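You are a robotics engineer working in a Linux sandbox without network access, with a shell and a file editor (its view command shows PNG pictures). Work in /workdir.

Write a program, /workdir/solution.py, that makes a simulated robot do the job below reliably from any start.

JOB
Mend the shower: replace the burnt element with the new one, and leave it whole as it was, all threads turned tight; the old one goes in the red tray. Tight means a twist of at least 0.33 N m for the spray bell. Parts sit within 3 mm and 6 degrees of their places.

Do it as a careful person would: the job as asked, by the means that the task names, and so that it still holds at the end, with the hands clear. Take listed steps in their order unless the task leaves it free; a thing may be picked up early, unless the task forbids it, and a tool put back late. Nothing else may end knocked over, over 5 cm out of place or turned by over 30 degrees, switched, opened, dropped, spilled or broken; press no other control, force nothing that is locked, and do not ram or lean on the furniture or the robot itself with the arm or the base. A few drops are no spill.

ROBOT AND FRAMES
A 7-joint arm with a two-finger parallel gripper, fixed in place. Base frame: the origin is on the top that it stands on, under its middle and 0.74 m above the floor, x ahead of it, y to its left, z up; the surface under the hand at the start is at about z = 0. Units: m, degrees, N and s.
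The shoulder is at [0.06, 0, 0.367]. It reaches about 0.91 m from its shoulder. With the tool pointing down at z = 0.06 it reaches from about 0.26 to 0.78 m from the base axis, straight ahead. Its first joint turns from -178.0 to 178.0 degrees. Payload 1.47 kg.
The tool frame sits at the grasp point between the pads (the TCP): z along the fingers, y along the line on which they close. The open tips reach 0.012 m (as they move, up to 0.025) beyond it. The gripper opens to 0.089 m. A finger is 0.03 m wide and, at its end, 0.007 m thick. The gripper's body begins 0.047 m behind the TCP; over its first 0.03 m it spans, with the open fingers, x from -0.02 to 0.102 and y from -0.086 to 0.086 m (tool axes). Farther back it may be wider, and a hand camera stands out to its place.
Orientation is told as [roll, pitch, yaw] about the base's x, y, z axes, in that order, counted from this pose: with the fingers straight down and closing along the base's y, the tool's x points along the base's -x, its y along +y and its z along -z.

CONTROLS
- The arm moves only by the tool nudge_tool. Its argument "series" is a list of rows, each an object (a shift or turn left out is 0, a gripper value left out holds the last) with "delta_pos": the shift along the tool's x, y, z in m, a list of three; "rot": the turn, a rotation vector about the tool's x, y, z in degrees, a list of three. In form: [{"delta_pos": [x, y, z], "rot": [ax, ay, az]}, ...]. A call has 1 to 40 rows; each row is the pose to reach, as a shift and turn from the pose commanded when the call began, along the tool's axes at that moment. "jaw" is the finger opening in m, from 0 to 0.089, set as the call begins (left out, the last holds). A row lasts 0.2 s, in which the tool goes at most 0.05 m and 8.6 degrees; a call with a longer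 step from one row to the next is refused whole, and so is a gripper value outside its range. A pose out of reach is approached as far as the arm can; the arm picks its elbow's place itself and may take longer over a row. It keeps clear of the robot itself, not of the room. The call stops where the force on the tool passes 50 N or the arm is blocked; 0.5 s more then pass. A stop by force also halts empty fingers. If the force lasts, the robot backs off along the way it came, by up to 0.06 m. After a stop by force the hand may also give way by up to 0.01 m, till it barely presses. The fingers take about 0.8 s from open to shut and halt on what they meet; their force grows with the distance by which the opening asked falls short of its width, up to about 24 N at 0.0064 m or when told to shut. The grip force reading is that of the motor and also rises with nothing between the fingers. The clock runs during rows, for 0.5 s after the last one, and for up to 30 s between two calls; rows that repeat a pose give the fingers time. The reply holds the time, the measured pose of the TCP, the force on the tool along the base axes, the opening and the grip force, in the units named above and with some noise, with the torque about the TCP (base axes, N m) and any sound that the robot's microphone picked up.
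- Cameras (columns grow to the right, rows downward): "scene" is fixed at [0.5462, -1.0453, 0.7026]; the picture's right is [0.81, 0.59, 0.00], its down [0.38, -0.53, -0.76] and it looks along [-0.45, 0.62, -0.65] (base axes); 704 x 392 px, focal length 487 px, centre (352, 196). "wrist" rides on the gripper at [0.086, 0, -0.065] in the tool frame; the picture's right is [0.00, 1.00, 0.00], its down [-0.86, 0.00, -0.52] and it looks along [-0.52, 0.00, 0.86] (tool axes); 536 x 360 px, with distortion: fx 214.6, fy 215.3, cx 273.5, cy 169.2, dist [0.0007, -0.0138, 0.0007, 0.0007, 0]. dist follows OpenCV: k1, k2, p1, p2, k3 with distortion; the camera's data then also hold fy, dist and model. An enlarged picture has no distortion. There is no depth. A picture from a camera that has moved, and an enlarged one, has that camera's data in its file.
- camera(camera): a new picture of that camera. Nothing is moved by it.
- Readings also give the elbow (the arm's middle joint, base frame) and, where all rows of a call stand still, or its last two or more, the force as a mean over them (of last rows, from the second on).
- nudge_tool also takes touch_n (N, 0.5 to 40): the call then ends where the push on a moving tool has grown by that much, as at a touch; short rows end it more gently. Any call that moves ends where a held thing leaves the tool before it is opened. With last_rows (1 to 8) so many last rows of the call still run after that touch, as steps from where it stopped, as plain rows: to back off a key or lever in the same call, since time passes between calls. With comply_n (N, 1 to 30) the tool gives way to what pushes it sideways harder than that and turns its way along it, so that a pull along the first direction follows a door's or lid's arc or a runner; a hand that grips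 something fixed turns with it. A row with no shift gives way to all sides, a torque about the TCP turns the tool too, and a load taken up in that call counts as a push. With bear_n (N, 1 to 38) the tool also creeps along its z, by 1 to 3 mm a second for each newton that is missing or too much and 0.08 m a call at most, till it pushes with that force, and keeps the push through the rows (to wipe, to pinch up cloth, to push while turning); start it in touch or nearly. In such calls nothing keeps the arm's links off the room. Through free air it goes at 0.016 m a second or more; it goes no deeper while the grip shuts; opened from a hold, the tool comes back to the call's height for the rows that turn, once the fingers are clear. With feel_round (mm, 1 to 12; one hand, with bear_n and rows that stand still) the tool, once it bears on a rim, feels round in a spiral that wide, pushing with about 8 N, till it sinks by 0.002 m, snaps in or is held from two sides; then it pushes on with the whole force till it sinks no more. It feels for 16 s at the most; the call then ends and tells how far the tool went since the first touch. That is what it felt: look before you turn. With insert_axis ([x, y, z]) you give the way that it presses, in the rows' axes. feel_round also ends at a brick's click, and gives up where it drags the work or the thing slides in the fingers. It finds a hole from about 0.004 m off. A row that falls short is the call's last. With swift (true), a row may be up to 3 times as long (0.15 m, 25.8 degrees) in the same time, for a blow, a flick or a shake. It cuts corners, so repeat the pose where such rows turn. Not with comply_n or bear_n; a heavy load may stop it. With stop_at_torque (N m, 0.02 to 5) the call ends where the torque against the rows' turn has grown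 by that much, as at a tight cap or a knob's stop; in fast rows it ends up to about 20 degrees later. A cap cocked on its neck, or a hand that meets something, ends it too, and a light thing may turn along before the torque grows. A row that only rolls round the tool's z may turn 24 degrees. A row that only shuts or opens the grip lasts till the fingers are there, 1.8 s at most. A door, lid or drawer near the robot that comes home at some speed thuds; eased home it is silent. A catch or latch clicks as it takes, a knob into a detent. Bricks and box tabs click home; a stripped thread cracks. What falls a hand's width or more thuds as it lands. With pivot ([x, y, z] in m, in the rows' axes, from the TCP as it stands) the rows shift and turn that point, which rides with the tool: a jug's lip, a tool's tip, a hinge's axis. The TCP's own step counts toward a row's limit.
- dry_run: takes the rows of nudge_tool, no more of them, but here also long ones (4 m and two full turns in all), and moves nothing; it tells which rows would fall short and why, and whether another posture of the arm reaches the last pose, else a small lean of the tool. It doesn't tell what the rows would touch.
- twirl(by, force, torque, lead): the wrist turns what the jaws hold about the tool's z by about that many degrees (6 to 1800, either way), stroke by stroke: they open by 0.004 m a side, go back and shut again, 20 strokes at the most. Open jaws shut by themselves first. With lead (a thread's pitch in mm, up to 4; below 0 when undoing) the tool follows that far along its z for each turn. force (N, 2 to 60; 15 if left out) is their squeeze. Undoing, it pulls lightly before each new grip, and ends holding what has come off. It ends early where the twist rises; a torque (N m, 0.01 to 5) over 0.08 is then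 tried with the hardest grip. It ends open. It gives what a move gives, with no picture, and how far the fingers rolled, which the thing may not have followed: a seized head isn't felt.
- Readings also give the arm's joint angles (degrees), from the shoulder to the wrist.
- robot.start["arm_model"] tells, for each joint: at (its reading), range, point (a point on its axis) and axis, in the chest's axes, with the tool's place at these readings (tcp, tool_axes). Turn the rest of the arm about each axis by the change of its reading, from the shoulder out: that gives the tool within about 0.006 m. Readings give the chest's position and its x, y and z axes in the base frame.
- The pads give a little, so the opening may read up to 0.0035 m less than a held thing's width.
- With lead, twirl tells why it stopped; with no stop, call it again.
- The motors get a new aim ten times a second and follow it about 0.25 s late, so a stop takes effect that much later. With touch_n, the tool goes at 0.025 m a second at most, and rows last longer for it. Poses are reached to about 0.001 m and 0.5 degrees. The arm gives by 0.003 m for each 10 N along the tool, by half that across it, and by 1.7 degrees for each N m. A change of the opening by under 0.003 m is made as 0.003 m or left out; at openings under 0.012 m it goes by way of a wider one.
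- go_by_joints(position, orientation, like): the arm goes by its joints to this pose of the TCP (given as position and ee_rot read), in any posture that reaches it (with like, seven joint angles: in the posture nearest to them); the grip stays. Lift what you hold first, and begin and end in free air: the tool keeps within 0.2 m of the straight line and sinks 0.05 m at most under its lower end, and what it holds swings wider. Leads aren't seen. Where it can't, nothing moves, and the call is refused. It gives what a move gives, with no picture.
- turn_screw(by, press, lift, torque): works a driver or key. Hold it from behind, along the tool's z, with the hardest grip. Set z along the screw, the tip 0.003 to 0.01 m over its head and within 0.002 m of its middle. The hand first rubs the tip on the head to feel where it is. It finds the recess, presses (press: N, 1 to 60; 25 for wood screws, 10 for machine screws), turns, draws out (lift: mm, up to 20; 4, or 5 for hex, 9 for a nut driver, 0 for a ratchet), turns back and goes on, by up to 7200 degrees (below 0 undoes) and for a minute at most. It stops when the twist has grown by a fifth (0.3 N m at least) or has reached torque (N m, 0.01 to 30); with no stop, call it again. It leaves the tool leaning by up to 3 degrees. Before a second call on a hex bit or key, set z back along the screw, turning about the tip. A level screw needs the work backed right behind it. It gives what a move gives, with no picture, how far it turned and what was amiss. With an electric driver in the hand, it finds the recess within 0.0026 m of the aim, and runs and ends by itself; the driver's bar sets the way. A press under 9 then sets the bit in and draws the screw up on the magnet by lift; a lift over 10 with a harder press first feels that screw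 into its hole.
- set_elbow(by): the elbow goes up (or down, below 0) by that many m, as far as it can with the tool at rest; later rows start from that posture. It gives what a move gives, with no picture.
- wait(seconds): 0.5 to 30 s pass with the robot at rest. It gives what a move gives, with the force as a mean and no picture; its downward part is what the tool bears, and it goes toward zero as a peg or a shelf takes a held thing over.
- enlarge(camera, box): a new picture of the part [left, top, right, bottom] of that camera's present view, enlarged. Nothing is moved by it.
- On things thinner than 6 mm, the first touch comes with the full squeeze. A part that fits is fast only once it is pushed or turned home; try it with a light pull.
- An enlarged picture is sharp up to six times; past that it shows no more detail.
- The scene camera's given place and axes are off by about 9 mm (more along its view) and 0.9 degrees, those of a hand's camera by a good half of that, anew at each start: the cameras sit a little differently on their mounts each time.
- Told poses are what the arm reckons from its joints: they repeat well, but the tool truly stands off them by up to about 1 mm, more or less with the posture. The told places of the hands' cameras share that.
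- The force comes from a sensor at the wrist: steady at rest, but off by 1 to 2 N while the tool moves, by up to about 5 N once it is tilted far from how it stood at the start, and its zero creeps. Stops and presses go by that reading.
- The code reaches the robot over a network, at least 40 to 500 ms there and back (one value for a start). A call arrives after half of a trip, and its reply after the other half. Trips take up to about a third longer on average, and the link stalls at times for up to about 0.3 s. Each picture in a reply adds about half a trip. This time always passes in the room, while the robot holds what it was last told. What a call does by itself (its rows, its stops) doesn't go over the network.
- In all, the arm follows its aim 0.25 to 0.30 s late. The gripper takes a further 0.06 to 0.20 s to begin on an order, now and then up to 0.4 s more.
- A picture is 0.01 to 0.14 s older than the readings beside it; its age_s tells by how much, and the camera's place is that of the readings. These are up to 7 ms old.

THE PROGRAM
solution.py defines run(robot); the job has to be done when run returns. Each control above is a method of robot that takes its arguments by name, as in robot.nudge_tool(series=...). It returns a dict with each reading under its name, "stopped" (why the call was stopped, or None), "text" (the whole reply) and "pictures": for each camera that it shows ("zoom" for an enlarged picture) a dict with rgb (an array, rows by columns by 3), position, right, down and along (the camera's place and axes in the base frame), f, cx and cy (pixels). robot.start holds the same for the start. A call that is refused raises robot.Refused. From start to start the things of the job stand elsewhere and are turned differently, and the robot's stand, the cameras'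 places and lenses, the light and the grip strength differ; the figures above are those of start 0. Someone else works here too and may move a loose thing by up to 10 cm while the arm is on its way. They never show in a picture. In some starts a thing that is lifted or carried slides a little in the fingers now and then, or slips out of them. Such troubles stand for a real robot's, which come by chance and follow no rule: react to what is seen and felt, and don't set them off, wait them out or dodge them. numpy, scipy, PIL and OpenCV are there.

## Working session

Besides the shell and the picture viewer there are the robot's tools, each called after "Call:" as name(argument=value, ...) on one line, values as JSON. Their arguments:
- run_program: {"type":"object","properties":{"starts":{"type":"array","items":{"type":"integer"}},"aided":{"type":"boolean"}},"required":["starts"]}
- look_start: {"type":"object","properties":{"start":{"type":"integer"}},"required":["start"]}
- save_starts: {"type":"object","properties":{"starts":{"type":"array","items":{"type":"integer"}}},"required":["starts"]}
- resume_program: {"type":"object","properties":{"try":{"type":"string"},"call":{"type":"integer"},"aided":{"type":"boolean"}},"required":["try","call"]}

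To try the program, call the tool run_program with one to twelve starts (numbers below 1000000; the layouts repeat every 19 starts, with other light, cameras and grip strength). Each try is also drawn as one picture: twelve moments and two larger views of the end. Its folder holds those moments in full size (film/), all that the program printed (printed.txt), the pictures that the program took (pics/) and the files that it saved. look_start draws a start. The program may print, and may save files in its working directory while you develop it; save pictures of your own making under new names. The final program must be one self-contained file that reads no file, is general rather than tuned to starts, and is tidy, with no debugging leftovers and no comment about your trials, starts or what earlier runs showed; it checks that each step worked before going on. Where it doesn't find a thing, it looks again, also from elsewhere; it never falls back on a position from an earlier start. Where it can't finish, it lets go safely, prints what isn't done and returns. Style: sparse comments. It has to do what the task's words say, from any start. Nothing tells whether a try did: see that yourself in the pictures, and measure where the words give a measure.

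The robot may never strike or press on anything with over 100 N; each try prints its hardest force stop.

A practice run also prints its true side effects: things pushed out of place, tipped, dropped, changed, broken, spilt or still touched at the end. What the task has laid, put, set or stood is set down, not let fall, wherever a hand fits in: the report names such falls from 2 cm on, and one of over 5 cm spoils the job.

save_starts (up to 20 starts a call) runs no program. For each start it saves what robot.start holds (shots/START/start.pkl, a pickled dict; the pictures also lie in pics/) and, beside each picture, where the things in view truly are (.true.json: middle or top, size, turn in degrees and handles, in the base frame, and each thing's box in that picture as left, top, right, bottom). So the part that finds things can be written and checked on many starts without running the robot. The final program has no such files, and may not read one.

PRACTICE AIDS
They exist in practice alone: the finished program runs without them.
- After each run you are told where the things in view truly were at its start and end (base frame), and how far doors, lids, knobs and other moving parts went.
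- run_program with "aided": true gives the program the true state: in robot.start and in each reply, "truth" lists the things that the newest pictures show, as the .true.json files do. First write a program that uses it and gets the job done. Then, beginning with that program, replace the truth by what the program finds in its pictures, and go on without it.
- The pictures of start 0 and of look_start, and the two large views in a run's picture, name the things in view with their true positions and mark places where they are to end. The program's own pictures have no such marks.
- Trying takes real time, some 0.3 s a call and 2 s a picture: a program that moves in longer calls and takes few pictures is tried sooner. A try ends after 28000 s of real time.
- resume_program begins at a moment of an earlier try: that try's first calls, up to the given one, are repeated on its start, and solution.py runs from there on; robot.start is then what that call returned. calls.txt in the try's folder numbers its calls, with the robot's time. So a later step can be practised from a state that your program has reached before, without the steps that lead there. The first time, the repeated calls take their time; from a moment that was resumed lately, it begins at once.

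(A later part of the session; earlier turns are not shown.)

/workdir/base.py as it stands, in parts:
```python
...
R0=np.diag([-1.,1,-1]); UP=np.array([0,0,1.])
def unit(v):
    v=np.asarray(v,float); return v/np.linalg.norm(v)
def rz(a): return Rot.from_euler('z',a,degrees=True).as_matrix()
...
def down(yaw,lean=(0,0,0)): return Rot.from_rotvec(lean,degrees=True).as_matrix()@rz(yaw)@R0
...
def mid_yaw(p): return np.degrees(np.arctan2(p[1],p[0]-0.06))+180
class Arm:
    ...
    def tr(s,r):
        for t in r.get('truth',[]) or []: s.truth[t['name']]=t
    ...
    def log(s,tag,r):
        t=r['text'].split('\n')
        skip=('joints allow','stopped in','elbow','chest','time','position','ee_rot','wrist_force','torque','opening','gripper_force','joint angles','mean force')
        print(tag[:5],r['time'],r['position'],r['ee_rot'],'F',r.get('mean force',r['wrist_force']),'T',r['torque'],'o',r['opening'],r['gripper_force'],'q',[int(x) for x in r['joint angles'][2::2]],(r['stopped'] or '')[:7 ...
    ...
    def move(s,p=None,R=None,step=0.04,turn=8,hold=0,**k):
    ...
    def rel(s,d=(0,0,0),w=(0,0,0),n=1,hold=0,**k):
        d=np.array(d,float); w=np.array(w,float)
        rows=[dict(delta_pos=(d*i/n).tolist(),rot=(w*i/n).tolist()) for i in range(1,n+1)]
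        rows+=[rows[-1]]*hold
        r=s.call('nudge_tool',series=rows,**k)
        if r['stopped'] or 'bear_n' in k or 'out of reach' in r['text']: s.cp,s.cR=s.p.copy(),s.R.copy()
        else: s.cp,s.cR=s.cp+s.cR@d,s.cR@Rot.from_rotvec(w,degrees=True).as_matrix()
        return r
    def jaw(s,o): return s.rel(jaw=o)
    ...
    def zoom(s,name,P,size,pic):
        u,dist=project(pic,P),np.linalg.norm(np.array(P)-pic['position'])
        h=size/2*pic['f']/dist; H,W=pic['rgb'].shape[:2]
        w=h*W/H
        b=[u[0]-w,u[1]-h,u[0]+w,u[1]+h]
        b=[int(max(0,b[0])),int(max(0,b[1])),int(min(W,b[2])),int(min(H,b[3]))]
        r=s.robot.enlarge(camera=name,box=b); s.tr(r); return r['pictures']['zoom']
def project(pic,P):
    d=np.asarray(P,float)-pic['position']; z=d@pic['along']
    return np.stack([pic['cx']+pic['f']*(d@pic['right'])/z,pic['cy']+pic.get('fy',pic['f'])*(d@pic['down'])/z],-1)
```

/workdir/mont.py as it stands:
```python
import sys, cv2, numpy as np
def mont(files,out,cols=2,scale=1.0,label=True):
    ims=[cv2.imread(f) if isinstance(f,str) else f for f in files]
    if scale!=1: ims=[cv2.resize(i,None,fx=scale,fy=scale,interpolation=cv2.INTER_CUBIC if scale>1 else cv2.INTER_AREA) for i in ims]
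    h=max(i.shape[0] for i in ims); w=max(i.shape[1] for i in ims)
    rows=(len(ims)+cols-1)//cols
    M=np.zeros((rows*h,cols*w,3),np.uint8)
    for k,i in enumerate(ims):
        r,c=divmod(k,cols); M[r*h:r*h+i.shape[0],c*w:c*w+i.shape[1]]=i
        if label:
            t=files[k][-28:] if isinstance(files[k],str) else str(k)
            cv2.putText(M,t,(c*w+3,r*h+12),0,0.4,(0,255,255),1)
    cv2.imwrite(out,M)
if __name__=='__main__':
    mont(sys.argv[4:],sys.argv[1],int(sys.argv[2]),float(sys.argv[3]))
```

```bash
cd /workdir; cat > st.py <<'E'
import pickle,json,numpy as np,cv2
from base import *
def feat(rgb):
    x=np.log(cv2.GaussianBlur(rgb.astype(np.float32),(0,0),0.7)+6)
    return np.dstack([x[...,0]-x[...,1],x[...,2]-x[...,1],x[...,1]])
np.set_printoptions(precision=2,suppress=True,linewidth=200)
for cam in ('scene','wrist'):
  for i in range(0,19):
    s=pickle.load(open(f'shots/{i}/start.pkl','rb')); p=s['pictures'][cam]
    t={x['name']:x for x in json.load(open(f'shots/{i}/pics/000_scene.true.json'))['things']}
    F=feat(p['rgb']); H,W=F.shape[:2]
    def at(P,r=1):
        u=project(p,P).round().astype(int)
        if not(r<=u[0]<W-r and r<=u[1]<H-r): return np.full(3,np.nan)
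        return np.median(F[u[1]-r:u[1]+r+1,u[0]-r:u[0]+r+1].reshape(-1,3),0)
    B=np.array(t['spray bell']['centre'])
    tb=np.nanmedian([at(B*[1,1,0]+rz(a)@[r,0,0]) for a in range(0,360,10) for r in(0.12,0.16,0.2,0.25)],0)
    d=unit((p['position']-B)*[1,1,0])
    f=F-tb
    blue=np.sort((f[...,1]-f[...,0])[max(0,int(project(p,B)[1])-40):int(project(p,B)[1])+30,max(0,int(project(p,B)[0])-30):int(project(p,B)[0])+30].ravel())
    print(cam,i,'table',tb,'bell',at(B*[1,1,0]+d*0.04+[0,0,0.1])-tb,'tray',at(t['scrap tray']['top'],3)-tb,'blue',blue[-40:-39], 'blk',at(B*[1,1,0]+d*0.052+[0,0,0.02])-tb)
E
python3 st.py 2>/dev/null | awk 'NR<20 || NR%2==0'
```

```text
scene 0 table [ 0.31 -0.36  4.49] bell [-0.28  0.29  0.81] tray [ 0.71  0.14 -0.32] blue [1.] blk [-0.09 -0.04  0.28]
scene 1 table [ 0.29 -0.37  4.35] bell [-0.31  0.37  1.01] tray [ 0.72  0.22 -0.53] blue [1.14] blk [-0.13  0.05  0.49]
scene 2 table [ 0.31 -0.34  4.49] bell [-0.28  0.33  0.91] tray [ 0.76  0.15 -0.35] blue [1.05] blk [-0.13  0.01  0.46]
scene 3 table [ 0.3  -0.34  4.71] bell [-0.26  0.31  0.76] tray [ 0.68  0.15 -0.36] blue [1.] blk [-0.13  0.05  0.05]
scene 4 table [ 0.33 -0.32  4.6 ] bell [-0.29  0.3   0.89] tray [ 0.7   0.16 -0.29] blue [1.07] blk [-0.17  0.15  0.17]
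scene 5 table [ 0.29 -0.33  4.64] bell [-0.31  0.34  0.9 ] tray [ 0.69  0.18 -0.32] blue [1.06] blk [-0.12  0.02  0.19]
scene 6 table [ 0.27 -0.34  4.7 ] bell [-0.27  0.31  0.79] tray [ 0.66  0.17 -0.36] blue [1.04] blk [-0.09 -0.03 -0.16]
scene 7 table [ 0.29 -0.43  4.31] bell [-0.3   0.36  0.95] tray [ 0.87  0.14 -0.52] blue [1.1] blk [-0.14  0.09  0.01]
scene 8 table [ 0.32 -0.32  4.44] bell [-0.31  0.32  0.94] tray [ 0.77  0.13 -0.38] blue [1.04] blk [-0.08 -0.04 -0.06]
scene 9 table [ 0.34 -0.38  4.46] bell [-0.27  0.32  0.95] tray [ 0.78  0.14 -0.36] blue [1.02] blk [-0.11 -0.03  0.12]
scene 10 table [ 0.31 -0.35  4.38] bell [-0.3   0.33  0.9 ] tray [ 0.78  0.18 -0.41] blue [1.16] blk [-0.11 -0.01  0.18]
scene 11 table [ 0.27 -0.32  4.7 ] bell [-0.27  0.31  0.75] tray [ 0.68  0.15 -0.41] blue [1.] blk [-0.13 -0.    0.32]
scene 12 table [ 0.27 -0.3   4.48] bell [-0.27  0.29  0.89] tray [ 0.77  0.14 -0.39] blue [1.06] blk [-0.1  -0.01  0.38]
scene 13 table [ 0.24 -0.26  4.65] bell [-0.24  0.25  0.81] tray [ 0.74  0.13 -0.41] blue [0.99] blk [-0.11 -0.01  0.31]
scene 14 table [ 0.31 -0.33  4.52] bell [-0.29  0.29  0.96] tray [ 0.8   0.13 -0.46] blue [1.] blk [-0.11 -0.01  0.33]
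scene 15 table [ 0.23 -0.3   4.7 ] bell [-0.25  0.3   0.86] tray [ 0.79  0.12 -0.57] blue [1.01] blk [-0.03 -0.18 -0.24]
scene 16 table [ 0.29 -0.34  4.65] bell [-0.26  0.31  0.85] tray [ 0.69  0.17 -0.34] blue [0.94] blk [-0.14  0.06  0.12]
scene 17 table [ 0.31 -0.32  4.56] bell [-0.28  0.31  0.88] tray [ 0.74  0.14 -0.37] blue [1.03] blk [-0.1  -0.05  0.03]
scene 18 table [ 0.25 -0.31  4.63] bell [-0.28  0.31  0.91] tray [ 0.78  0.15 -0.4 ] blue [1.04] blk [-0.1  -0.03 -0.03]
wrist 0 table [ 0.33 -0.37  4.48] bell [-0.28  0.28  0.8 ] tray [ 0.69  0.16 -0.32] blue [1.] blk [-0.11 -0.03  0.33]
wrist 2 table [ 0.28 -0.33  4.52] bell [-0.26  0.29  0.75] tray [ 0.55  0.23 -0.11] blue [0.96] blk [-0.1  -0.03  0.35]
wrist 4 table [ 0.24 -0.2   4.65] bell [nan nan nan] tray [0.04 0.16 0.33] blue [0.67] blk [nan nan nan]
wrist 6 table [ 0.44 -0.41  4.67] bell [-0.27  0.29  0.72] tray [ 0.55  0.24 -0.25] blue [0.98] blk [-0.09 -0.06  0.06]
wrist 8 table [ 0.31 -0.3   4.73] bell [-0.23  0.18  0.36] tray [ 0.42  0.21 -0.04] blue [0.82] blk [-0.01 -0.26 -0.84]
wrist 10 table [ 0.36 -0.39  4.23] bell [-0.31  0.35  1.03] tray [ 0.75  0.19 -0.36] blue [1.17] blk [-0.15  0.05  0.25]
wrist 12 table [ 0.23 -0.23  4.5 ] bell [nan nan nan] tray [0.3  0.19 0.18] blue [0.57] blk [ 0.05 -0.22 -0.78]
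wrist 14 table [ 0.36 -0.32  4.53] bell [-0.28  0.28  0.89] tray [ 0.71  0.14 -0.34] blue [1.02] blk [-0.11 -0.01  0.44]
wrist 16 table [ 0.25 -0.3   4.8 ] bell [-0.24  0.26  0.62] tray [ 0.61  0.18 -0.35] blue [0.96] blk [-0.09 -0.05  0.06]
wrist 18 table [ 0.28 -0.32  4.46] bell [-0.29  0.31  0.94] tray [ 0.77  0.15 -0.47] blue [1.06] blk [-0.12 -0.01  0.36]
```

```bash
cd /workdir; cat >> base.py <<'E'
def look(a,P=None,size=None):
    if not hasattr(a,'mount'):
        s=a.robot.start['pictures']['wrist']
        R=Rot.from_euler('xyz',a.robot.start['ee_rot'],degrees=True).as_matrix()@R0; p=np.array(a.robot.start['position'])
        a.mount=dict(s); a.m=(R.T@(s['position']-p),[R.T@s[k] for k in('right','down','along')])
    pic=dict(a.mount); pic['position']=a.p+a.R@a.m[0]
    for k,v in zip(('right','down','along'),a.m[1]): pic[k]=a.R@v
    if P is None:
        H,W=pic['rgb'].shape[:2]
        r=a.robot.enlarge(camera='wrist',box=[0,0,W,H]); a.tr(r); return r['pictures']['zoom']
    return a.zoom('wrist',P,size,pic)
E
cat > exp.py <<'E'
import pickle
def run(robot):
    a=Arm(robot); a.log=lambda *x:None
    out=[]
    def keep(tag,pic): out.append((tag,pic,a.p.copy(),a.R.copy(),a.q.copy(),dict(a.truth)))
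    if 'spray bell' not in a.truth: return
    B=np.array(a.truth['spray bell']['centre']); B[2]=0.148; m=mid_yaw(B)
    keep('scene',robot.start['pictures']['scene'])
    s=-1 if a.q[6]>0 else 1
    for k in (s,0,-s):
        a.move([B[0],B[1],0.33],down(m+120*k),hold=1); keep('wide',look(a)); keep('cal',look(a,B,0.09))
    for k in (-s,0,s):
        a.move([B[0],B[1],0.185],down(m+120*k),hold=1); keep('cal',look(a,B,0.075))
    a.move([B[0],B[1],0.153],down(m+s*90),hold=2); a.jaw(0); a.rel(hold=1); print(a.p,a.r['mean force']); keep('hand',look(a,B-[0,0,.03],0.14)); a.jaw(0.07)
    a.move([B[0],B[1],0.153],down(m),hold=2); a.jaw(0); a.rel(hold=1);print(a.p,a.r['mean force']); keep('hand',look(a,B-[0,0,.03],0.14)); a.jaw(0.089)
    a.move([B[0],B[1],0.22])
    E=np.array(a.truth['new element']['centre']); P=E.copy(); P[2]=0.2
    r=np.hypot(E[0]-0.06,E[1])
    if r>0.68: P[:2]=[0.06,0]+(E[:2]-[0.06,0])*0.68/r
    a.move(P,down(mid_yaw(E)),hold=1); keep('el',look(a,E,0.12)); keep('wide2',look(a))
    print(a.truth['new element'])
    pickle.dump(out,open('data.pkl','wb'))
E
cat base.py exp.py > solution.py
```

```text
(no output)
```

Call:
run_program(starts=[0,1,4,5,6,7,8,10,12,15,16,17], aided=true)

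```text
start 0: the program ran to its end; ended at 39 s after 29 calls; force stops 0; side effects: none; picture: runs/012_start0/film.png
truly, at the start (base frame, m): new element middle [0.128, -0.567, 0.015], turned -64.0 degrees; spray bell middle [0.219, -0.488, 0.105], turned -45.0 degrees; scrap tray top [0.301, -0.647, 0.004], turned 48.0 degrees
truly, at the end (base frame, m): new element middle [0.128, -0.567, 0.015], turned -64.0 degrees; spray bell middle [0.219, -0.488, 0.105], turned -45.0 degrees; scrap tray top [0.301, -0.647, 0.004], turned 48.0 degrees; red tray middle [0.301, -0.647, 0.011], turned 48.0 degrees; shower leaflet middle [0.427, -0.304, 0.133], turned -38.0 degrees
[ 0.2185 -0.4878  0.1534] [-0.18, 0.16, 0.19]
[ 0.2184 -0.4881  0.153 ] [-0.23, 0.15, 0.32]
{'name': 'new element', 'centre': [0.128, -0.567, 0.015], 'size': [0.032, 0.032, 0.048], 'yaw': -64.0, 'tilt': 95, 'foot_top_z': [-0.003, 0.033]}

start 1: the program ran to its end; ended at 38 s after 29 calls; force stops 0; side effects: none; picture: runs/012_start1/film.png
truly, at the start (base frame, m): new element middle [0.324, -0.521, 0.015], turned -179.0 degrees; spray bell middle [0.184, -0.382, 0.105], turned -45.0 degrees; scrap tray top [0.409, -0.603, 0.004], turned -64.0 degrees; shower leaflet middle [0.352, -0.143, 0.133], turned -40.0 degrees; red tray middle [0.409, -0.603, 0.011], turned -64.0 degrees
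truly, at the end (base frame, m): new element middle [0.324, -0.521, 0.015], turned -179.0 degrees; spray bell middle [0.184, -0.382, 0.105], turned -45.0 degrees; scrap tray top [0.409, -0.603, 0.004], turned -64.0 degrees; red tray middle [0.409, -0.603, 0.011], turned -64.0 degrees; shower leaflet middle [0.352, -0.143, 0.133], turned -40.0 degrees
[ 0.1836 -0.3823  0.153 ] [-0.14, 0.32, 0.52]
[ 0.1844 -0.3817  0.1534] [2.55, 0.33, 0.44]
{'name': 'new element', 'centre': [0.324, -0.521, 0.015], 'size': [0.032, 0.032, 0.048], 'yaw': -179.0, 'tilt': 95, 'foot_top_z': [-0.003, 0.033]}

start 4: the program ran to its end; ended at 43 s after 29 calls; force stops 0; side effects: none; picture: runs/012_start4/film.png
truly, at the start (base frame, m): new element middle [0.348, -0.537, 0.015], turned -110.0 degrees; spray bell middle [0.184, -0.453, 0.105], turned -45.0 degrees; scrap tray top [0.265, -0.631, 0.004], turned -26.0 degrees; shower leaflet middle [0.357, -0.264, 0.133], turned -61.0 degrees
truly, at the end (base frame, m): new element middle [0.348, -0.537, 0.015], turned -110.0 degrees; spray bell middle [0.184, -0.453, 0.105], turned -45.0 degrees; scrap tray top [0.265, -0.631, 0.004], turned -26.0 degrees; red tray middle [0.265, -0.631, 0.011], turned -26.0 degrees; shower leaflet middle [0.357, -0.264, 0.133], turned -61.0 degrees
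[ 0.1843 -0.4524  0.1531] [-0.33, 3.1, 1.59]
[ 0.1843 -0.4535  0.1533] [0.1, 0.2, 0.19]
{'name': 'new element', 'centre': [0.348, -0.537, 0.015], 'size': [0.032, 0.032, 0.048], 'yaw': -110.0, 'tilt': 95, 'foot_top_z': [-0.003, 0.033]}

start 5: the program ran to its end; ended at 36 s after 29 calls; force stops 0; side effects: none; picture: runs/012_start5/film.png
truly, at the start (base frame, m): new element middle [0.365, -0.444, 0.015], turned 33.0 degrees; spray bell middle [0.219, -0.417, 0.105], turned -45.0 degrees; scrap tray top [0.25, -0.668, 0.004], turned 6.0 degrees; shower leaflet middle [0.418, -0.216, 0.133], turned -49.0 degrees
truly, at the end (base frame, m): new element middle [0.365, -0.444, 0.015], turned 33.0 degrees; spray bell middle [0.219, -0.417, 0.105], turned -45.0 degrees; scrap tray top [0.25, -0.668, 0.004], turned 6.0 degrees; shower leaflet middle [0.418, -0.216, 0.133], turned -49.0 degrees; red tray middle [0.25, -0.668, 0.011], turned 6.0 degrees
[ 0.2194 -0.4172  0.1538] [-0.31, 1.19, 2.76]
[ 0.2196 -0.4178  0.1538] [0.2, -2.51, 0.27]
{'name': 'new element', 'centre': [0.365, -0.444, 0.015], 'size': [0.032, 0.032, 0.048], 'yaw': 33.0, 'tilt': 95, 'foot_top_z': [-0.003, 0.033]}

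start 6: the program ran to its end; ended at 45 s after 29 calls; force stops 0; side effects: none; picture: runs/012_start6/film.png
truly, at the start (base frame, m): new element middle [0.402, -0.449, 0.015], turned -74.0 degrees; spray bell middle [0.29, -0.417, 0.105], turned -45.0 degrees; scrap tray top [0.458, -0.57, 0.004], turned 157.0 degrees; shower leaflet middle [0.544, -0.327, 0.133], turned -35.0 degrees
truly, at the end (base frame, m): new element middle [0.402, -0.449, 0.015], turned -74.0 degrees; spray bell middle [0.29, -0.417, 0.105], turned -45.0 degrees; scrap tray top [0.458, -0.57, 0.004], turned 157.0 degrees; shower leaflet middle [0.544, -0.327, 0.133], turned -35.0 degrees; red tray middle [0.458, -0.57, 0.011], turned 157.0 degrees
[ 0.2905 -0.4169  0.1529] [0.03, -0.23, 0.04]
[ 0.2897 -0.417   0.1532] [0.16, -0.03, 0.24]
{'name': 'new element', 'centre': [0.402, -0.449, 0.015], 'size': [0.032, 0.032, 0.048], 'yaw': -74.0, 'tilt': 95, 'foot_top_z': [-0.003, 0.033]}

start 7: the program ran to its end; ended at 37 s after 29 calls; force stops 0; side effects: none; picture: runs/012_start7/film.png
truly, at the start (base frame, m): new element middle [0.419, -0.535, 0.015], turned 103.0 degrees; spray bell middle [0.29, -0.488, 0.105], turned -45.0 degrees; scrap tray top [0.594, -0.615, 0.004], turned -52.0 degrees
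truly, at the end (base frame, m): new element middle [0.419, -0.535, 0.015], turned 103.0 degrees; spray bell middle [0.29, -0.488, 0.105], turned -45.0 degrees; scrap tray top [0.594, -0.615, 0.004], turned -52.0 degrees; shower leaflet middle [0.452, -0.289, 0.133], turned -61.0 degrees; red tray middle [0.594, -0.615, 0.011], turned -52.0 degrees
[ 0.2899 -0.4878  0.1532] [-0.18, 0.14, -0.01]
[ 0.29   -0.4879  0.1532] [-0.05, 0.2, -0.21]
{'name': 'new element', 'centre': [0.419, -0.535, 0.015], 'size': [0.032, 0.032, 0.048], 'yaw': 103.0, 'tilt': 95, 'foot_top_z': [-0.003, 0.033]}

start 8: the program ran to its end; ended at 38 s after 29 calls; force stops 0; side effects: none; picture: runs/012_start8/film.png
truly, at the start (base frame, m): new element middle [0.731, -0.331, 0.015], turned -2.0 degrees; spray bell middle [0.45, -0.24, 0.105], turned 0.0 degrees; scrap tray top [0.723, -0.224, 0.004], turned -18.0 degrees; shower leaflet middle [0.542, 0.033, 0.133], turned 16.0 degrees
truly, at the end (base frame, m): new element middle [0.731, -0.331, 0.015], turned -2.0 degrees; spray bell middle [0.45, -0.24, 0.105], turned 0.0 degrees; scrap tray top [0.723, -0.224, 0.004], turned -18.0 degrees; red tray middle [0.723, -0.224, 0.011], turned -18.0 degrees; shower leaflet middle [0.542, 0.033, 0.133], turned 16.0 degrees
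[ 0.4499 -0.2398  0.153 ] [-0.5, -0.15, 0.2]
[ 0.4498 -0.2404  0.1529] [-0.68, -2.49, 0.04]
{'name': 'new element', 'centre': [0.731, -0.331, 0.015], 'size': [0.032, 0.032, 0.048], 'yaw': -2.0, 'tilt': 95, 'foot_top_z': [-0.003, 0.033]}

start 10: the program ran to its end; ended at 43 s after 29 calls; force stops 0; side effects: none; picture: runs/012_start10/film.png
truly, at the start (base frame, m): new element middle [0.526, 0.347, 0.015], turned 17.0 degrees; spray bell middle [0.573, 0.276, 0.105], turned -135.0 degrees; scrap tray top [0.401, 0.106, 0.004], turned 164.0 degrees
truly, at the end (base frame, m): new element middle [0.526, 0.347, 0.015], turned 17.0 degrees; spray bell middle [0.573, 0.276, 0.105], turned -135.0 degrees; scrap tray top [0.401, 0.106, 0.004], turned 164.0 degrees; red tray middle [0.401, 0.106, 0.011], turned 164.0 degrees; shower leaflet middle [0.704, 0.048, 0.133], turned -143.0 degrees
[0.573  0.2755 0.1537] [-0.14, 0.23, 0.31]
[0.5734 0.2753 0.154 ] [-1.17, -2.2, 1.03]
{'name': 'new element', 'centre': [0.526, 0.347, 0.015], 'size': [0.032, 0.032, 0.048], 'yaw': 17.0, 'tilt': 95, 'foot_top_z': [-0.003, 0.033]}

start 12: the program ran to its end; ended at 36 s after 29 calls; force stops 0; side effects: none; picture: runs/012_start12/film.png
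truly, at the start (base frame, m): new element middle [0.084, -0.481, 0.015], turned -85.0 degrees; spray bell middle [0.149, -0.417, 0.105], turned -45.0 degrees; scrap tray top [0.304, -0.66, 0.004], turned -71.0 degrees; shower leaflet middle [0.33, -0.315, 0.133], turned -46.0 degrees
truly, at the end (base frame, m): new element middle [0.084, -0.481, 0.015], turned -85.0 degrees; spray bell middle [0.149, -0.417, 0.105], turned -45.0 degrees; scrap tray top [0.304, -0.66, 0.004], turned -71.0 degrees; shower leaflet middle [0.33, -0.315, 0.133], turned -46.0 degrees; red tray middle [0.304, -0.66, 0.011], turned -71.0 degrees
[ 0.1489 -0.4169  0.1528] [0.04, 0.15, 0.25]
[ 0.1492 -0.4167  0.153 ] [0.19, -0.14, 0.33]
{'name': 'new element', 'centre': [0.084, -0.481, 0.015], 'size': [0.032, 0.032, 0.048], 'yaw': -85.0, 'tilt': 95, 'foot_top_z': [-0.003, 0.033]}

start 15: the program ran to its end; ended at 36 s after 29 calls; force stops 0; side effects: none; picture: runs/012_start15/film.png
truly, at the start (base frame, m): new element middle [0.307, -0.47, 0.015], turned -58.0 degrees; spray bell middle [0.219, -0.417, 0.105], turned -45.0 degrees; scrap tray top [0.372, -0.574, 0.004], turned 43.0 degrees; shower leaflet middle [0.47, -0.315, 0.133], turned -33.0 degrees
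truly, at the end (base frame, m): new element middle [0.307, -0.47, 0.015], turned -58.0 degrees; spray bell middle [0.219, -0.417, 0.105], turned -45.0 degrees; scrap tray top [0.372, -0.574, 0.004], turned 43.0 degrees; red tray middle [0.372, -0.574, 0.011], turned 43.0 degrees; shower leaflet middle [0.47, -0.315, 0.133], turned -33.0 degrees
[ 0.2186 -0.4178  0.1537] [-0.72, 0.3, 2.76]
[ 0.2194 -0.4172  0.1533] [-0.11, -0.16, -0.02]
{'name': 'new element', 'centre': [0.307, -0.47, 0.015], 'size': [0.032, 0.032, 0.048], 'yaw': -58.0, 'tilt': 95, 'foot_top_z': [-0.003, 0.033]}

start 16: the program ran to its end; ended at 39 s after 29 calls; force stops 0; side effects: none; picture: runs/012_start16/film.png
truly, at the start (base frame, m): new element middle [0.657, -0.197, 0.015], turned 107.0 degrees; spray bell middle [0.5, -0.24, 0.105], turned 0.0 degrees; scrap tray top [0.821, -0.168, 0.004], turned -24.0 degrees
truly, at the end (base frame, m): new element middle [0.657, -0.197, 0.015], turned 107.0 degrees; spray bell middle [0.5, -0.24, 0.105], turned 0.0 degrees; scrap tray top [0.821, -0.168, 0.004], turned -24.0 degrees; shower leaflet middle [0.571, 0.021, 0.133], turned -2.0 degrees; red tray middle [0.821, -0.168, 0.011], turned -24.0 degrees
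[ 0.4998 -0.2403  0.1537] [-0.01, -0.15, 0.36]
[ 0.4998 -0.24    0.1536] [-0.03, -0.07, 0.2]
{'name': 'new element', 'centre': [0.657, -0.197, 0.015], 'size': [0.032, 0.032, 0.048], 'yaw': 107.0, 'tilt': 95, 'foot_top_z': [-0.003, 0.033]}

start 17: the program ran to its end; ended at 36 s after 29 calls; force stops 0; side effects: none; picture: runs/012_start17/film.png
truly, at the start (base frame, m): new element middle [0.345, -0.505, 0.015], turned -156.0 degrees; spray bell middle [0.149, -0.417, 0.105], turned -45.0 degrees; scrap tray top [0.245, -0.598, 0.004], turned -26.0 degrees
truly, at the end (base frame, m): new element middle [0.345, -0.505, 0.015], turned -156.0 degrees; spray bell middle [0.149, -0.417, 0.105], turned -45.0 degrees; scrap tray top [0.245, -0.598, 0.004], turned -26.0 degrees; red tray middle [0.245, -0.598, 0.011], turned -26.0 degrees; shower leaflet middle [0.337, -0.268, 0.133], turned -41.0 degrees
[ 0.1494 -0.4173  0.1532] [0.19, -0.07, 0.58]
[ 0.1486 -0.4176  0.1531] [0.19, 0.01, 0.34]
{'name': 'new element', 'centre': [0.345, -0.505, 0.015], 'size': [0.032, 0.032, 0.048], 'yaw': -156.0, 'tilt': 95, 'foot_top_z': [-0.003, 0.033]}
```

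```bash
cd /workdir; ls runs/012_start10; cat > vis.py <<'E'
import numpy as np, cv2
from scipy.optimize import least_squares
from scipy.spatial.transform import Rotation as Rot
class View:
    def __init__(s,pic,fix=np.zeros(6)):
        s.pic=pic; s.rgb=pic['rgb']; s.f=np.array([pic['f'],pic.get('fy',pic['f'])]); s.c=np.array([pic['cx'],pic['cy']])-0.5
        A=np.array([pic['right'],pic['down'],pic['along']],float)
        s.pos=np.array(pic['position'])+fix[:3]@A
        s.axes=Rot.from_rotvec(fix[3:]).as_matrix()@A
    def project(s,P):
        d=(np.asarray(P,float)-s.pos)@s.axes.T
        return s.c+s.f*d[...,:2]/np.maximum(d[...,2:],1e-3)
    def on_level(s,uv,z):
        n=(np.asarray(uv,float)-s.c)/s.f
        d=np.concatenate([n,np.ones_like(n[...,:1])],-1)@s.axes
        return s.pos+d*(z-s.pos[2])/d[...,2:]
def logs(rgb,blur=0.8):
    x=np.log(cv2.GaussianBlur(rgb.astype(np.float32),(0,0),blur)+6)
    return x[...,0]-x[...,1],x[...,2]-x[...,1],x[...,1]
E
cat > cal.py <<'E'
import pickle,glob
from vis import *
np.set_printoptions(precision=2,suppress=True,linewidth=200)
def disc(v):
    r,b,l=logs(v.rgb); blue=((b-r)>0.22).astype(np.uint8)
    blue=cv2.morphologyEx(blue,cv2.MORPH_CLOSE,np.ones((3,3)))
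    cs,h=cv2.findContours(blue,cv2.RETR_CCOMP,cv2.CHAIN_APPROX_NONE)
    cs=[c for c,k in zip(cs,h[0]) if k[3]>=0]
    c=max(cs,key=cv2.contourArea)[:,0].astype(float)
    return c[::4]
fixes={}
for d in sorted(glob.glob('runs/012_*')):
    D=pickle.load(open(d+'/data.pkl','rb'))
    pics=[x[1] for x in D if x[0]=='cal']
    cs=[disc(View(p)) for p in pics]
    B=np.array(D[-1][5]['spray bell']['centre'])
    def res(x,split=False):
        o=[(np.linalg.norm(View(p,x[:6]).on_level(c,0.148)[:,:2]-x[6:8],axis=1)-x[8])*1000 for p,c in zip(pics,cs)]
        if split: return o
        return np.concatenate([r/np.sqrt(len(r))*5 for r in o]+[x[:3]/0.005*.3,x[3:6]/0.009*.3])
    s=least_squares(res,np.r_[np.zeros(6),B[:2],0.0225],x_scale=0.001,loss='soft_l1',f_scale=0.2)
    x=s.x; fixes[d]=x
    hs=[k[2] for k in D if k[0]=='hand']
    print(d[5:],x[:3]*1000,np.degrees(x[3:6]),(x[6:8]-B[:2])*1000,round(x[8]*1000,2),np.array([np.sqrt(np.mean(r**2)) for r in res(x,True)]),(np.mean(hs,0)[:2]-x[6:8])*1000)
pickle.dump(fixes,open('fixes.pkl','wb'))
E
python3 cal.py
python3 - <<'E'
import pickle,sys
sys.path.insert(0,'/workdir')
from mont import mont
D=pickle.load(open('/workdir/runs/012_start10/data.pkl','rb'))
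mont([x[1]['rgb'][...,::-1].copy() for x in D[1:]],'/workdir/v/a.png',4,0.8)
E
```

```text
calls.txt
data.pkl
film
film.png
pics
printed.txt
solution.pyTraceback (most recent call last):
  File "/workdir/cal.py", line 15, in <module>
    cs=[disc(View(p)) for p in pics]
        ~~~~^^^^^^^^^
  File "/workdir/cal.py", line 9, in disc
    c=max(cs,key=cv2.contourArea)[:,0].astype(float)
      ~~~^^^^^^^^^^^^^^^^^^^^^^^^
ValueError: max() iterable argument is empty
```

View /workdir/v/a.png

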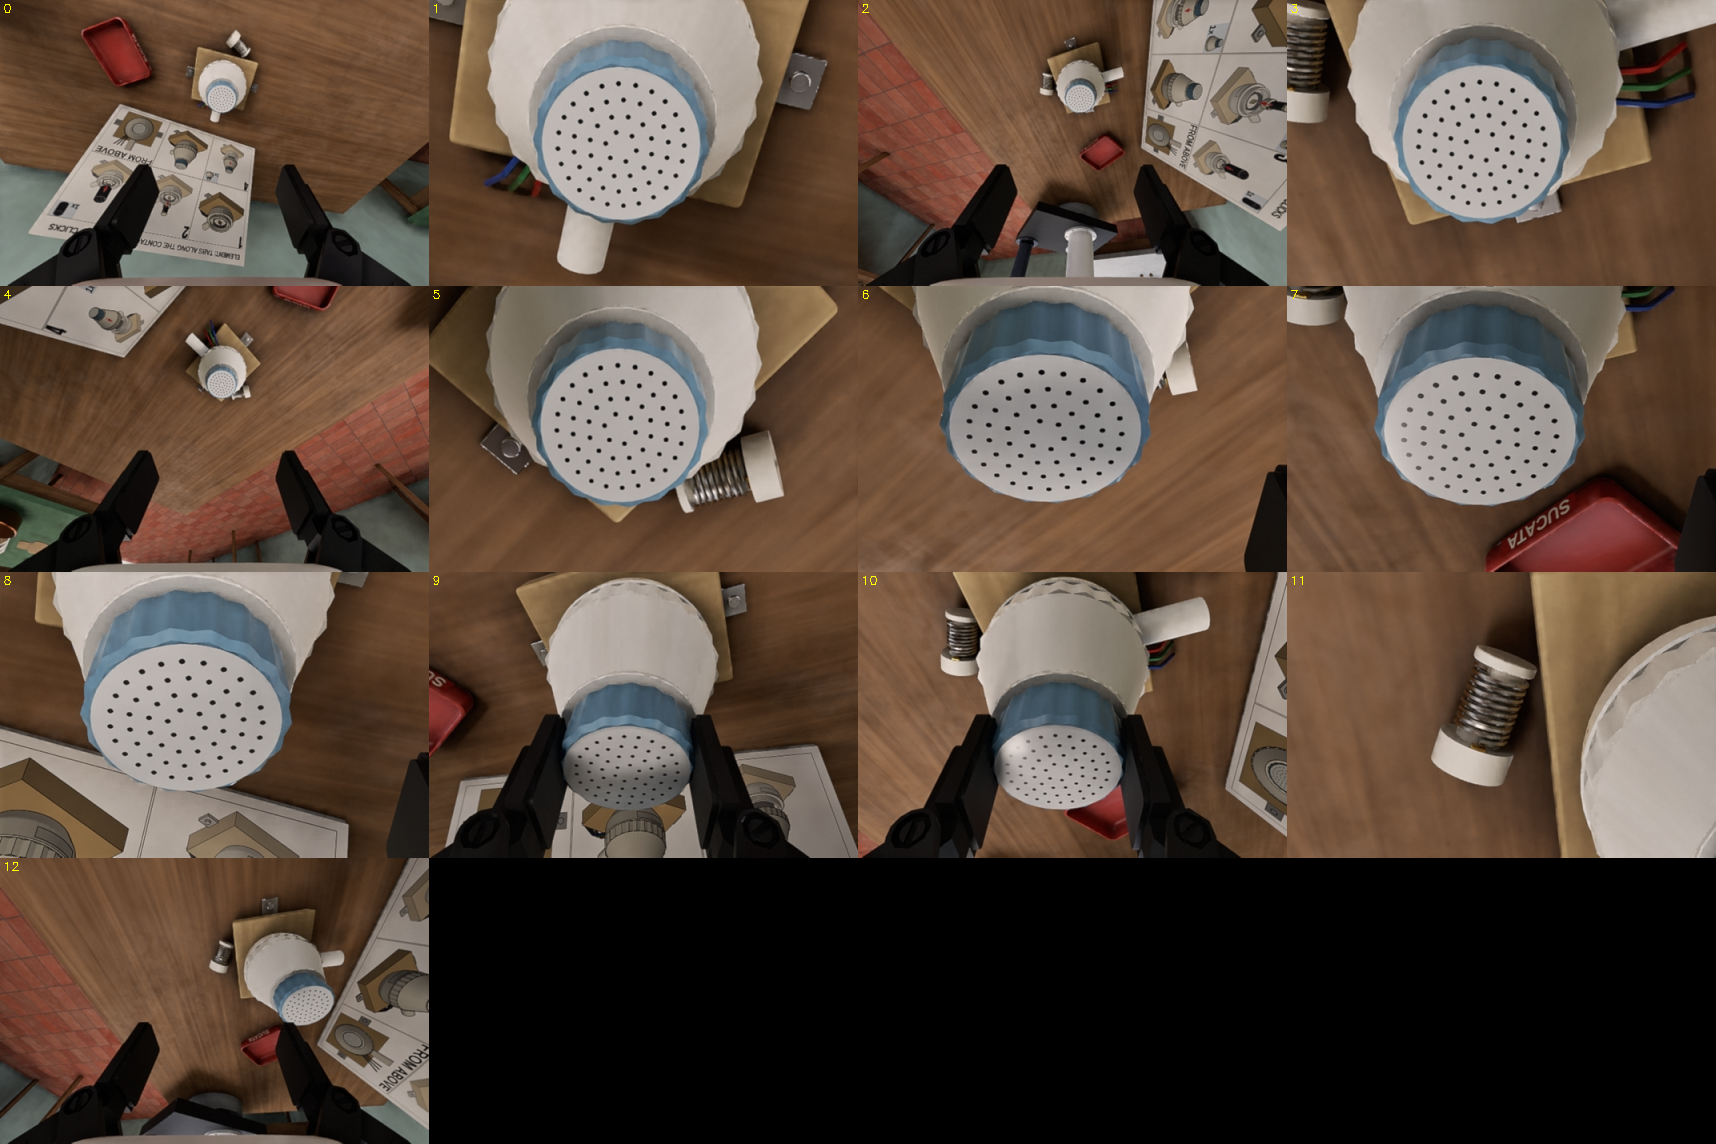

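```bash
cd /workdir; cat > cal.py <<'E'
import pickle,glob
from vis import *
np.set_printoptions(precision=2,suppress=True,linewidth=200)
def holes(v,C):
    mm=v.f[0]/((C-v.pos)@v.axes[2])/1000
    g=cv2.GaussianBlur(v.rgb[...,1].astype(np.float32),(0,0),0.7)
    k=int(3.2*mm)|1
    bg=cv2.morphologyEx(g,cv2.MORPH_CLOSE,cv2.getStructuringElement(cv2.MORPH_ELLIPSE,(k,k)))
    n,lab,st,cen=cv2.connectedComponentsWithStats((g<0.62*bg).astype(np.uint8))
    r,b,l=logs(v.rgb,1.5*mm)
    a=st[:,4]/mm**2; ij=cen.round().astype(int)
    ok=(a>0.3)&(a<3)&(st[:,2:4].max(1)<2.6*mm)&(np.abs((b-r)[ij[:,1],ij[:,0]])<0.25)
    p=cen[ok]; P=v.on_level(p,C[2])[:,:2]
    d=np.linalg.norm(P[:,None]-P,axis=2)
    p=p[((d<0.0075).sum(1)>=3)&(np.linalg.norm(P-C[:2],axis=1)<0.034)]
    return p
if __name__=='__main__':
  fixes={}
  for d in sorted(glob.glob('runs/012_*')):
    D=pickle.load(open(d+'/data.pkl','rb'))
    pics=[x[1] for x in D if x[0]=='cal']
    B=np.array(D[-1][5]['spray bell']['centre']); B[2]=0.148
    cs=[holes(View(p),B) for p in pics]
    print([len(c) for c in cs])
    P=View(pics[1]).on_level(cs[1],0.148)[:,:2]; P-=np.median(P,0)*0+P.mean(0)
    if d.endswith('t0'):
        o=np.argsort(np.linalg.norm(P,axis=1)); print(np.linalg.norm(P,axis=1)[o]*1000); print(np.degrees(np.arctan2(P[o,1],P[o,0])).round())
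E
python3 cal.py
```

```text
[63, 62, 60, 62, 62, 62]
[ 3.97  4.02  4.84  4.86  5.49  5.51  8.64  8.7   8.73  9.01  9.16  9.48  9.65  9.96 10.05 10.23 10.34 10.44 13.36 13.46 13.48 13.63 13.76 13.81 14.   14.05 14.24 14.33 14.5  14.72 14.86 14.98 15.09
 15.12 15.13 15.16 18.11 18.16 18.2  18.3  18.33 18.44 18.51 18.61 18.7  18.82 18.89 19.02 19.13 19.22 19.39 19.48 19.57 19.69 19.76 19.82 19.85 19.89 19.89 19.92 25.37 28.39]
[-160.  128.  -93.   65.  -40.   10.  164.  132. -162. -130.  100. -100.   70.  -71.   41.  -42.   13.  -15.  175.  154. -164.  133. -142.  112.   91. -122. -101.   72.  -82.   52.  -62.   32.   13.
   -6.  -43.  -25. -180.  164.  149. -164.  133. -148.  118. -133.  103. -117.   87. -103.   72.  -88.   57.  -73.   43.  -58.   28.  -44.   14.   -1.  -29.  -15.  162.  173.]
[60, 60, 60, 60, 61, 60]
[60, 60, 60, 60, 59, 60]
[60, 60, 61, 60, 63, 61]
[61, 62, 60, 60, 64, 62]
[64, 60, 60, 60, 60, 62]
[60, 62, 60, 60, 60, 63]
[60, 60, 60, 60, 61, 62]
[60, 64, 61, 60, 60, 62]
[39, 15, 0, 0, 50, 51]
[63, 61, 60, 52, 60, 60]
[62, 61, 60, 60, 60, 61]
```

```bash
cd /workdir; python3 - <<'E'
import pickle,sys
from mont import mont
D=pickle.load(open('/workdir/runs/012_start6/data.pkl','rb'))
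mont([x[1]['rgb'][...,::-1].copy() for x in D if x[0] in('cal','el','wide2')],'/workdir/v/a.png',4,0.7)
E
```

```text
(no output)
```

View /workdir/v/a.png

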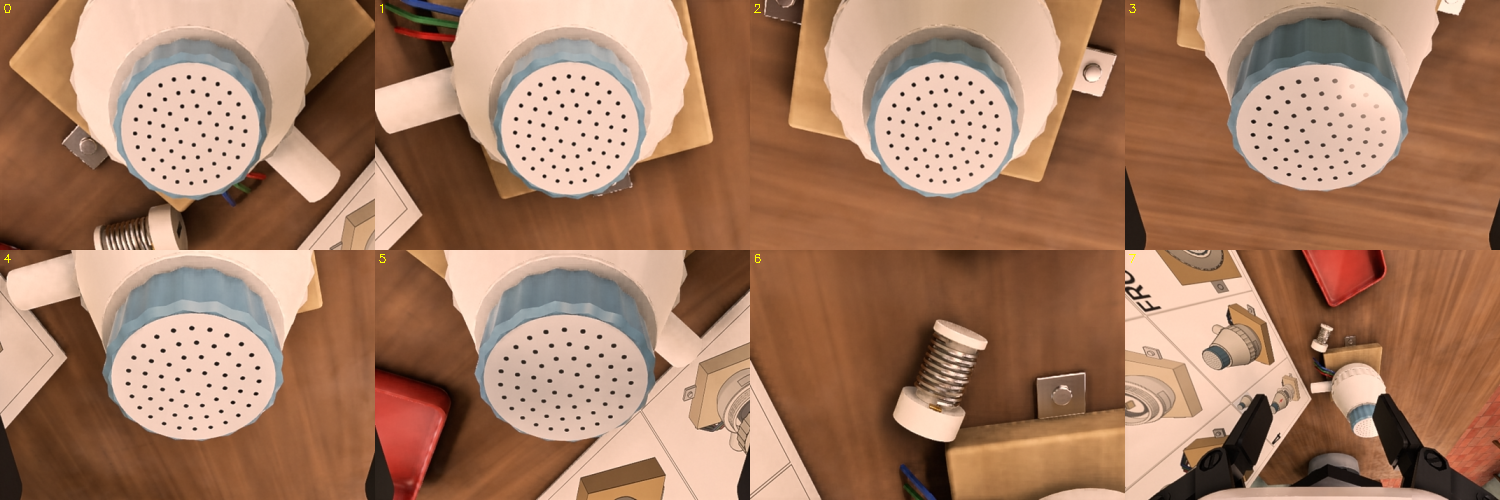

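```bash
cd /workdir; cat > cal.py <<'E'
import pickle,glob
from vis import *
np.set_printoptions(precision=2,suppress=True,linewidth=200)
PITCH=0.00478
HOLES=np.array([k*np.exp(2j*np.pi*j/(6*k)) for k in range(1,5) for j in range(6*k)])
def holes(v,C):
    mm=v.f[0]/((C-v.pos)@v.axes[2])/1000
    g=cv2.GaussianBlur(v.rgb[...,1].astype(np.float32),(0,0),0.7)
    k=int(3.2*mm)|1
    bg=cv2.morphologyEx(g,cv2.MORPH_CLOSE,cv2.getStructuringElement(cv2.MORPH_ELLIPSE,(k,k)))
    n,lab,st,cen=cv2.connectedComponentsWithStats((g<0.68*bg).astype(np.uint8))
    a=st[:,4]/mm**2
    p=cen[(a>0.3)&(a<3)&(st[:,2:4].max(1)<2.6*mm)]
    Z=v.on_level(p,C[2])@[1,1j,0]
    ok=((np.abs(Z[:,None]-Z)<0.0075).sum(1)>=3)&(np.abs(Z-C@[1,1j,0])<0.036)
    p,Z=p[ok],Z[ok]
    c0=np.median(Z.real)+1j*np.median(Z.imag)
    g=np.arange(-0.005,0.0051,0.0005); cs=c0+(g[:,None]+1j*g).ravel()
    r=np.abs(Z-cs[:,None])/PITCH
    c=cs[np.argmax(np.exp(-((r-np.clip(r.round(),1,4))/0.15)**2).sum(1))]
    ys=np.exp(1j*np.radians(np.arange(0,60,1.5)))
    d=np.abs((Z-c)[None,:,None]-ys[:,None,None]*HOLES*PITCH)
    i=np.argmax(np.exp(-(d.min(2)/0.001)**2).sum(1))
    ok=d[i].min(1)<0.0018
    return p[ok],HOLES[d[i].argmin(1)][ok],c,np.angle(ys[i])
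if __name__=='__main__':
  fixes={}
  for d in sorted(glob.glob('runs/012_*')):
    D=pickle.load(open(d+'/data.pkl','rb'))
    pics=[x[1] for x in D if x[0]=='cal']
    B=np.array(D[-1][5]['spray bell']['centre']); B[2]=0.148
    M=[holes(View(p),B) for p in pics]
    y0=M[0][3]
    pat=[m[1]*np.exp(1j*np.radians(60*np.round(np.degrees(m[3]-y0)/60))) for m in M]
    def res(x,split=False):
        o=[]
        for p,m,h in zip(pics,M,pat):
            e=(View(p,x[:6]).on_level(m[0],x[10])@[1,1j,0]-(x[6]+1j*x[7]+h*x[9]*np.exp(1j*x[8])))*1000
            o.append(np.r_[e.real,e.imag])
        if split: return o
        return np.concatenate(o+[x[:3]/0.005*.3,x[3:6]/0.009*.3,[(x[10]-0.148)*1e5]])
    s=least_squares(res,np.r_[np.zeros(6),B[:2],y0,PITCH,0.148],x_scale=0.001,loss='soft_l1',f_scale=0.3)
    x=s.x; fixes[d]=x
    hs=[k[2] for k in D if k[0]=='hand']
    print(d[9:],[len(m[0]) for m in M],x[:3]*1000,np.degrees(x[3:6]),(x[6:8]-B[:2])*1000,'%.1f %.3f'%(np.degrees(x[8]),x[9]*1000),np.array([np.sqrt(np.mean(r**2)) for r in res(x,True)]),(np.mean(hs,0)[:2]-x[6:8])*1000)
  pickle.dump(fixes,open('fixes.pkl','wb'))
E
python3 cal.py
```

```text
start0 [60, 60, 60, 60, 60, 60] [-7.88  0.04 -2.47] [-0.18 -3.74  5.88] [-1.51 -0.43] 21.8 4.798 [0.1  0.2  0.11 0.2  0.14 0.08] [0.96 0.48]
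start1 [60, 60, 60, 60, 60, 60] [-3.47 -0.39 -2.08] [-0.22  0.09 -0.35] [1.48 0.66] 14.8 4.813 [0.14 0.18 0.21 0.09 0.28 0.33] [-1.48 -0.66]
start10 [60, 60, 60, 60, 60, 60] [ 5.97 -1.45  3.68] [ 0.4  -0.06 -0.29] [ 1.42 -1.3 ] 44.4 4.805 [0.09 0.14 0.16 0.21 0.07 0.16] [-1.22  0.7 ]
start12 [60, 60, 60, 22, 22, 21] [ 3.24  4.95 28.26] [-2.85  0.1   0.52] [ 1.13 -0.01] 15.4 4.416 [0.13 0.12 0.13 4.29 3.56 4.75] [-1.08  0.21]
start15 [60, 60, 60, 36, 38, 36] [ 3.06 -3.17  6.73] [ 0.29  0.07 -0.15] [ 1.56 -1.15] 15.7 4.791 [0.08 0.05 0.11 0.19 0.14 0.05] [-1.56  0.65]
start16 [60, 60, 60, 60, 60, 60] [2.08 0.8  5.38] [0.36 0.06 0.09] [1.06 0.3 ] -0.2 4.797 [0.18 0.05 0.17 0.04 0.11 0.11] [-1.26 -0.45]
start17 [60, 60, 60, 60, 60, 60] [5.   3.31 2.91] [ 0.03  0.15 -0.26] [ 0.69 -0.61] 14.9 4.792 [0.14 0.08 0.07 0.13 0.05 0.12] [-0.69  0.16]
start4 [60, 60, 60, 60, 60, 60] [-2.06 -4.79  0.06] [-0.05  0.4  -0.  ] [0.24 1.34] 14.4 4.791 [0.07 0.06 0.11 0.13 0.14 0.04] [ 0.06 -1.29]
start5 [60, 60, 60, 60, 60, 60] [ 0.85  0.15 -2.28] [ 0.24 -0.05 -0.48] [0.8  0.43] 14.5 4.787 [0.19 0.19 0.18 0.11 0.12 0.1 ] [-0.3  -0.93]
start6 [60, 60, 60, 56, 60, 60] [ 0.48 -1.57  1.77] [ 0.11  0.3  -0.31] [ 0.63 -0.07] 14.8 4.795 [0.06 0.18 0.16 0.2  0.08 0.21] [-0.53  0.12]
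start7 [60, 60, 60, 53, 60, 60] [-3.27  3.19  5.68] [-0.36 -0.04  0.21] [-0.89 -0.05] 14.8 4.800 [0.1  0.13 0.08 0.08 0.04 0.09] [0.84 0.2 ]
start8 [60, 60, 60, 60, 60, 60] [-3.77 -3.11 -2.54] [-0.35 -0.58  1.77] [-1.6  -0.16] 2.0 4.788 [0.23 0.22 0.08 0.16 0.15 0.18] [1.45 0.06]
```

```bash
cd /workdir; cat > cal2.py <<'E'
from cal import *
from base import split,mid_yaw,wrap
fixes=pickle.load(open('fixes.pkl','rb'))
for d in sorted(glob.glob('runs/012_*')):
    if d[-2:] in ('12','15'): continue
    D=pickle.load(open(d+'/data.pkl','rb')); x=fixes[d]
    B=np.r_[x[6:8],0.148]
    o=[]
    for k in D:
        if k[0] in('hand','cal'):
            v=View(k[1],x[:6]); m=holes(v,B)
            Z=v.on_level(m[0],0.148)@[1,1j,0]
            A=np.c_[np.ones(len(Z)),m[1]]; c=np.linalg.lstsq(A,Z,rcond=None)[0]
            C=np.array([c[0].real,c[0].imag,0.148])
            if k[0]=='hand': o.append(f"| tool {(k[3].T@(C-k[2]))[:2]*1000} world {(C-B)[:2]*1000} s{abs(c[1])*1000:.2f}")
    print(d[9:],*o,[int(k[4][2]) for k in D if k[0]=='cal'])
E
python3 cal2.py; python3 - <<'E'
import pickle,numpy as np
np.set_printoptions(precision=2,suppress=True,linewidth=200)
D=pickle.load(open('/workdir/runs/012_start1/data.pkl','rb'))
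for k in D[1:]:
    p=k[1]; print(k[0],k[3].T@(p['position']-k[2])*1000,k[3].T@p['along']*1000,p['f'],p.get('fy'),p['cx'],p['cy'],p['rgb'].shape,k[4])
E
```

```text
start0 | tool [ 1.5  -0.36] world [-0.31 -0.16] s4.78 | tool [0.29 0.59] world [ 0.42 -0.14] s4.81 [15, 23, 31, 31, 11, -5]
start1 | tool [-1.91  0.27] world [-0.17 -0.11] s4.84 | tool [-0.25 -0.74] world [-0.47  0.11] s4.84 [-12, -25, -37, -43, -45, -47]
start10 | tool [-1.42  0.42] world [-0.37 -0.25] s4.84 | tool [0.53 0.94] world [-0.1   0.03] s4.79 [-8, -27, -47, -41, -19, 3]
start16 | tool [-0.93 -0.45] world [-0.43  0.01] s4.79 | tool [ 0.95 -0.9 ] world [0.01 0.01] s4.78 [16, 19, 29, 28, 8, -7]
start17 | tool [-0.17  0.04] world [-0.15  0.37] s4.80 | tool [ 0.14 -1.15] world [0.04 0.11] s4.77 [25, 15, 7, 5, -4, -14]
start4 | tool [-0.15  0.58] world [ 0.05 -0.12] s4.78 | tool [-1.77 -0.35] world [-0.09 -0.05] s4.79 [-13, -15, -17, -12, -27, -43]
start5 | tool [-0.18  0.41] world [-0.39 -0.17] s4.76 | tool [-1.13 -0.89] world [0.22 0.14] s4.79 [8, 0, -6, -7, -19, -28]
start6 | tool [0.21 0.25] world [-0.42  0.26] s4.79 | tool [ 0.54 -0.86] world [0.08 0.01] s4.76 [5, 3, 1, 0, -15, -29]
start7 | tool [0.47 0.05] world [0.34 0.12] s4.81 | tool [-0.4   0.89] world [-0.07  0.12] s4.81 [14, 29, 45, 39, 16, -2]
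start8 | tool [1.28 0.55] world [ 0.35 -0.43] s4.79 | tool [-0.91  0.79] world [ 0.22 -0.44] s4.78 [24, 19, 13, 12, 0, -14]
wide [ 85.66   0.67 -65.3 ] [-516.13    0.58  856.61] 184.2 None 281.6 164.0 (357, 536, 3) [-58.9 -13.3 -12.4 130.1  -3.   62.9 122.3]
cal [ 85.47   0.71 -65.4 ] [-515.79    0.71  856.81] 1036.2 None 270.7 401.3 (357, 536, 3) [-58.9 -13.3 -12.4 130.1  -3.   62.9 122.3]
wide [ 86.11  -1.09 -65.05] [-517.62   -0.69  855.61] 184.2 None 281.6 164.0 (357, 536, 3) [-44.8 -14.3 -25.2 130.   -7.   63.2   5.8]
cal [ 86.21  -1.06 -65.05] [-517.63   -1.01  855.61] 1036.2 None 275.4 401.3 (357, 536, 3) [-44.8 -14.3 -25.2 130.   -7.   63.2   5.8]
wide [ 87.59   0.63 -64.85] [-516.57   -1.34  856.2 ] 184.2 None 281.6 164.0 (357, 536, 3) [ -30.8  -17.   -37.9  130.2  -11.6   63.6 -110.3]
cal [ 87.59   0.63 -64.85] [-516.63   -1.55  856.2 ] 1037.8 None 270.7 406.4 (357, 536, 3) [ -30.8  -17.   -37.9  130.2  -11.6   63.6 -110.3]
cal [ 87.44   0.46 -64.85] [-517.37   -0.56  855.81] 635.0 None 271.2 86.4 (357, 536, 3) [ -28.2    1.4  -43.8  142.1    1.5   36.7 -121. ]
cal [ 86.13  -0.99 -65.1 ] [-517.36    0.13  855.72] 635.0 None 275.6 80.2 (357, 536, 3) [-26.5   1.7 -45.4 141.8   1.7  37.2  -1.2]
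cal [ 85.63   0.51 -65.  ] [-517.31    0.52  855.8 ] 640.5 None 268.2 80.9 (357, 536, 3) [-24.4   1.5 -47.6 141.9   1.5  37.2 118.9]
hand [ 85.46   0.07 -65.3 ] [-517.04    1.06  855.91] 332.4 None 270.1 122.0 (357, 536, 3) [-27.9   8.4 -43.2 142.6  10.5  32.   82.5]
hand [ 86.15  -0.8  -65.15] [-517.55    0.39  855.61] 332.6 None 268.5 125.1 (357, 536, 3) [-37.6   7.1 -33.6 142.8   7.3  31.5  -5. ]
el [ 86.18  -0.91 -65.7 ] [-517.38   -0.78  855.8 ] 786.4 None 273.6 349.5 (357, 536, 3) [-40.8  32.5 -26.6  97.8  17.3  53.8 -10.7]
wide2 [ 85.96  -0.91 -65.7 ] [-517.29   -0.74  855.8 ] 184.2 None 281.6 164.0 (357, 536, 3) [-40.8  32.5 -26.6  97.8  17.3  53.8 -10.7]
```

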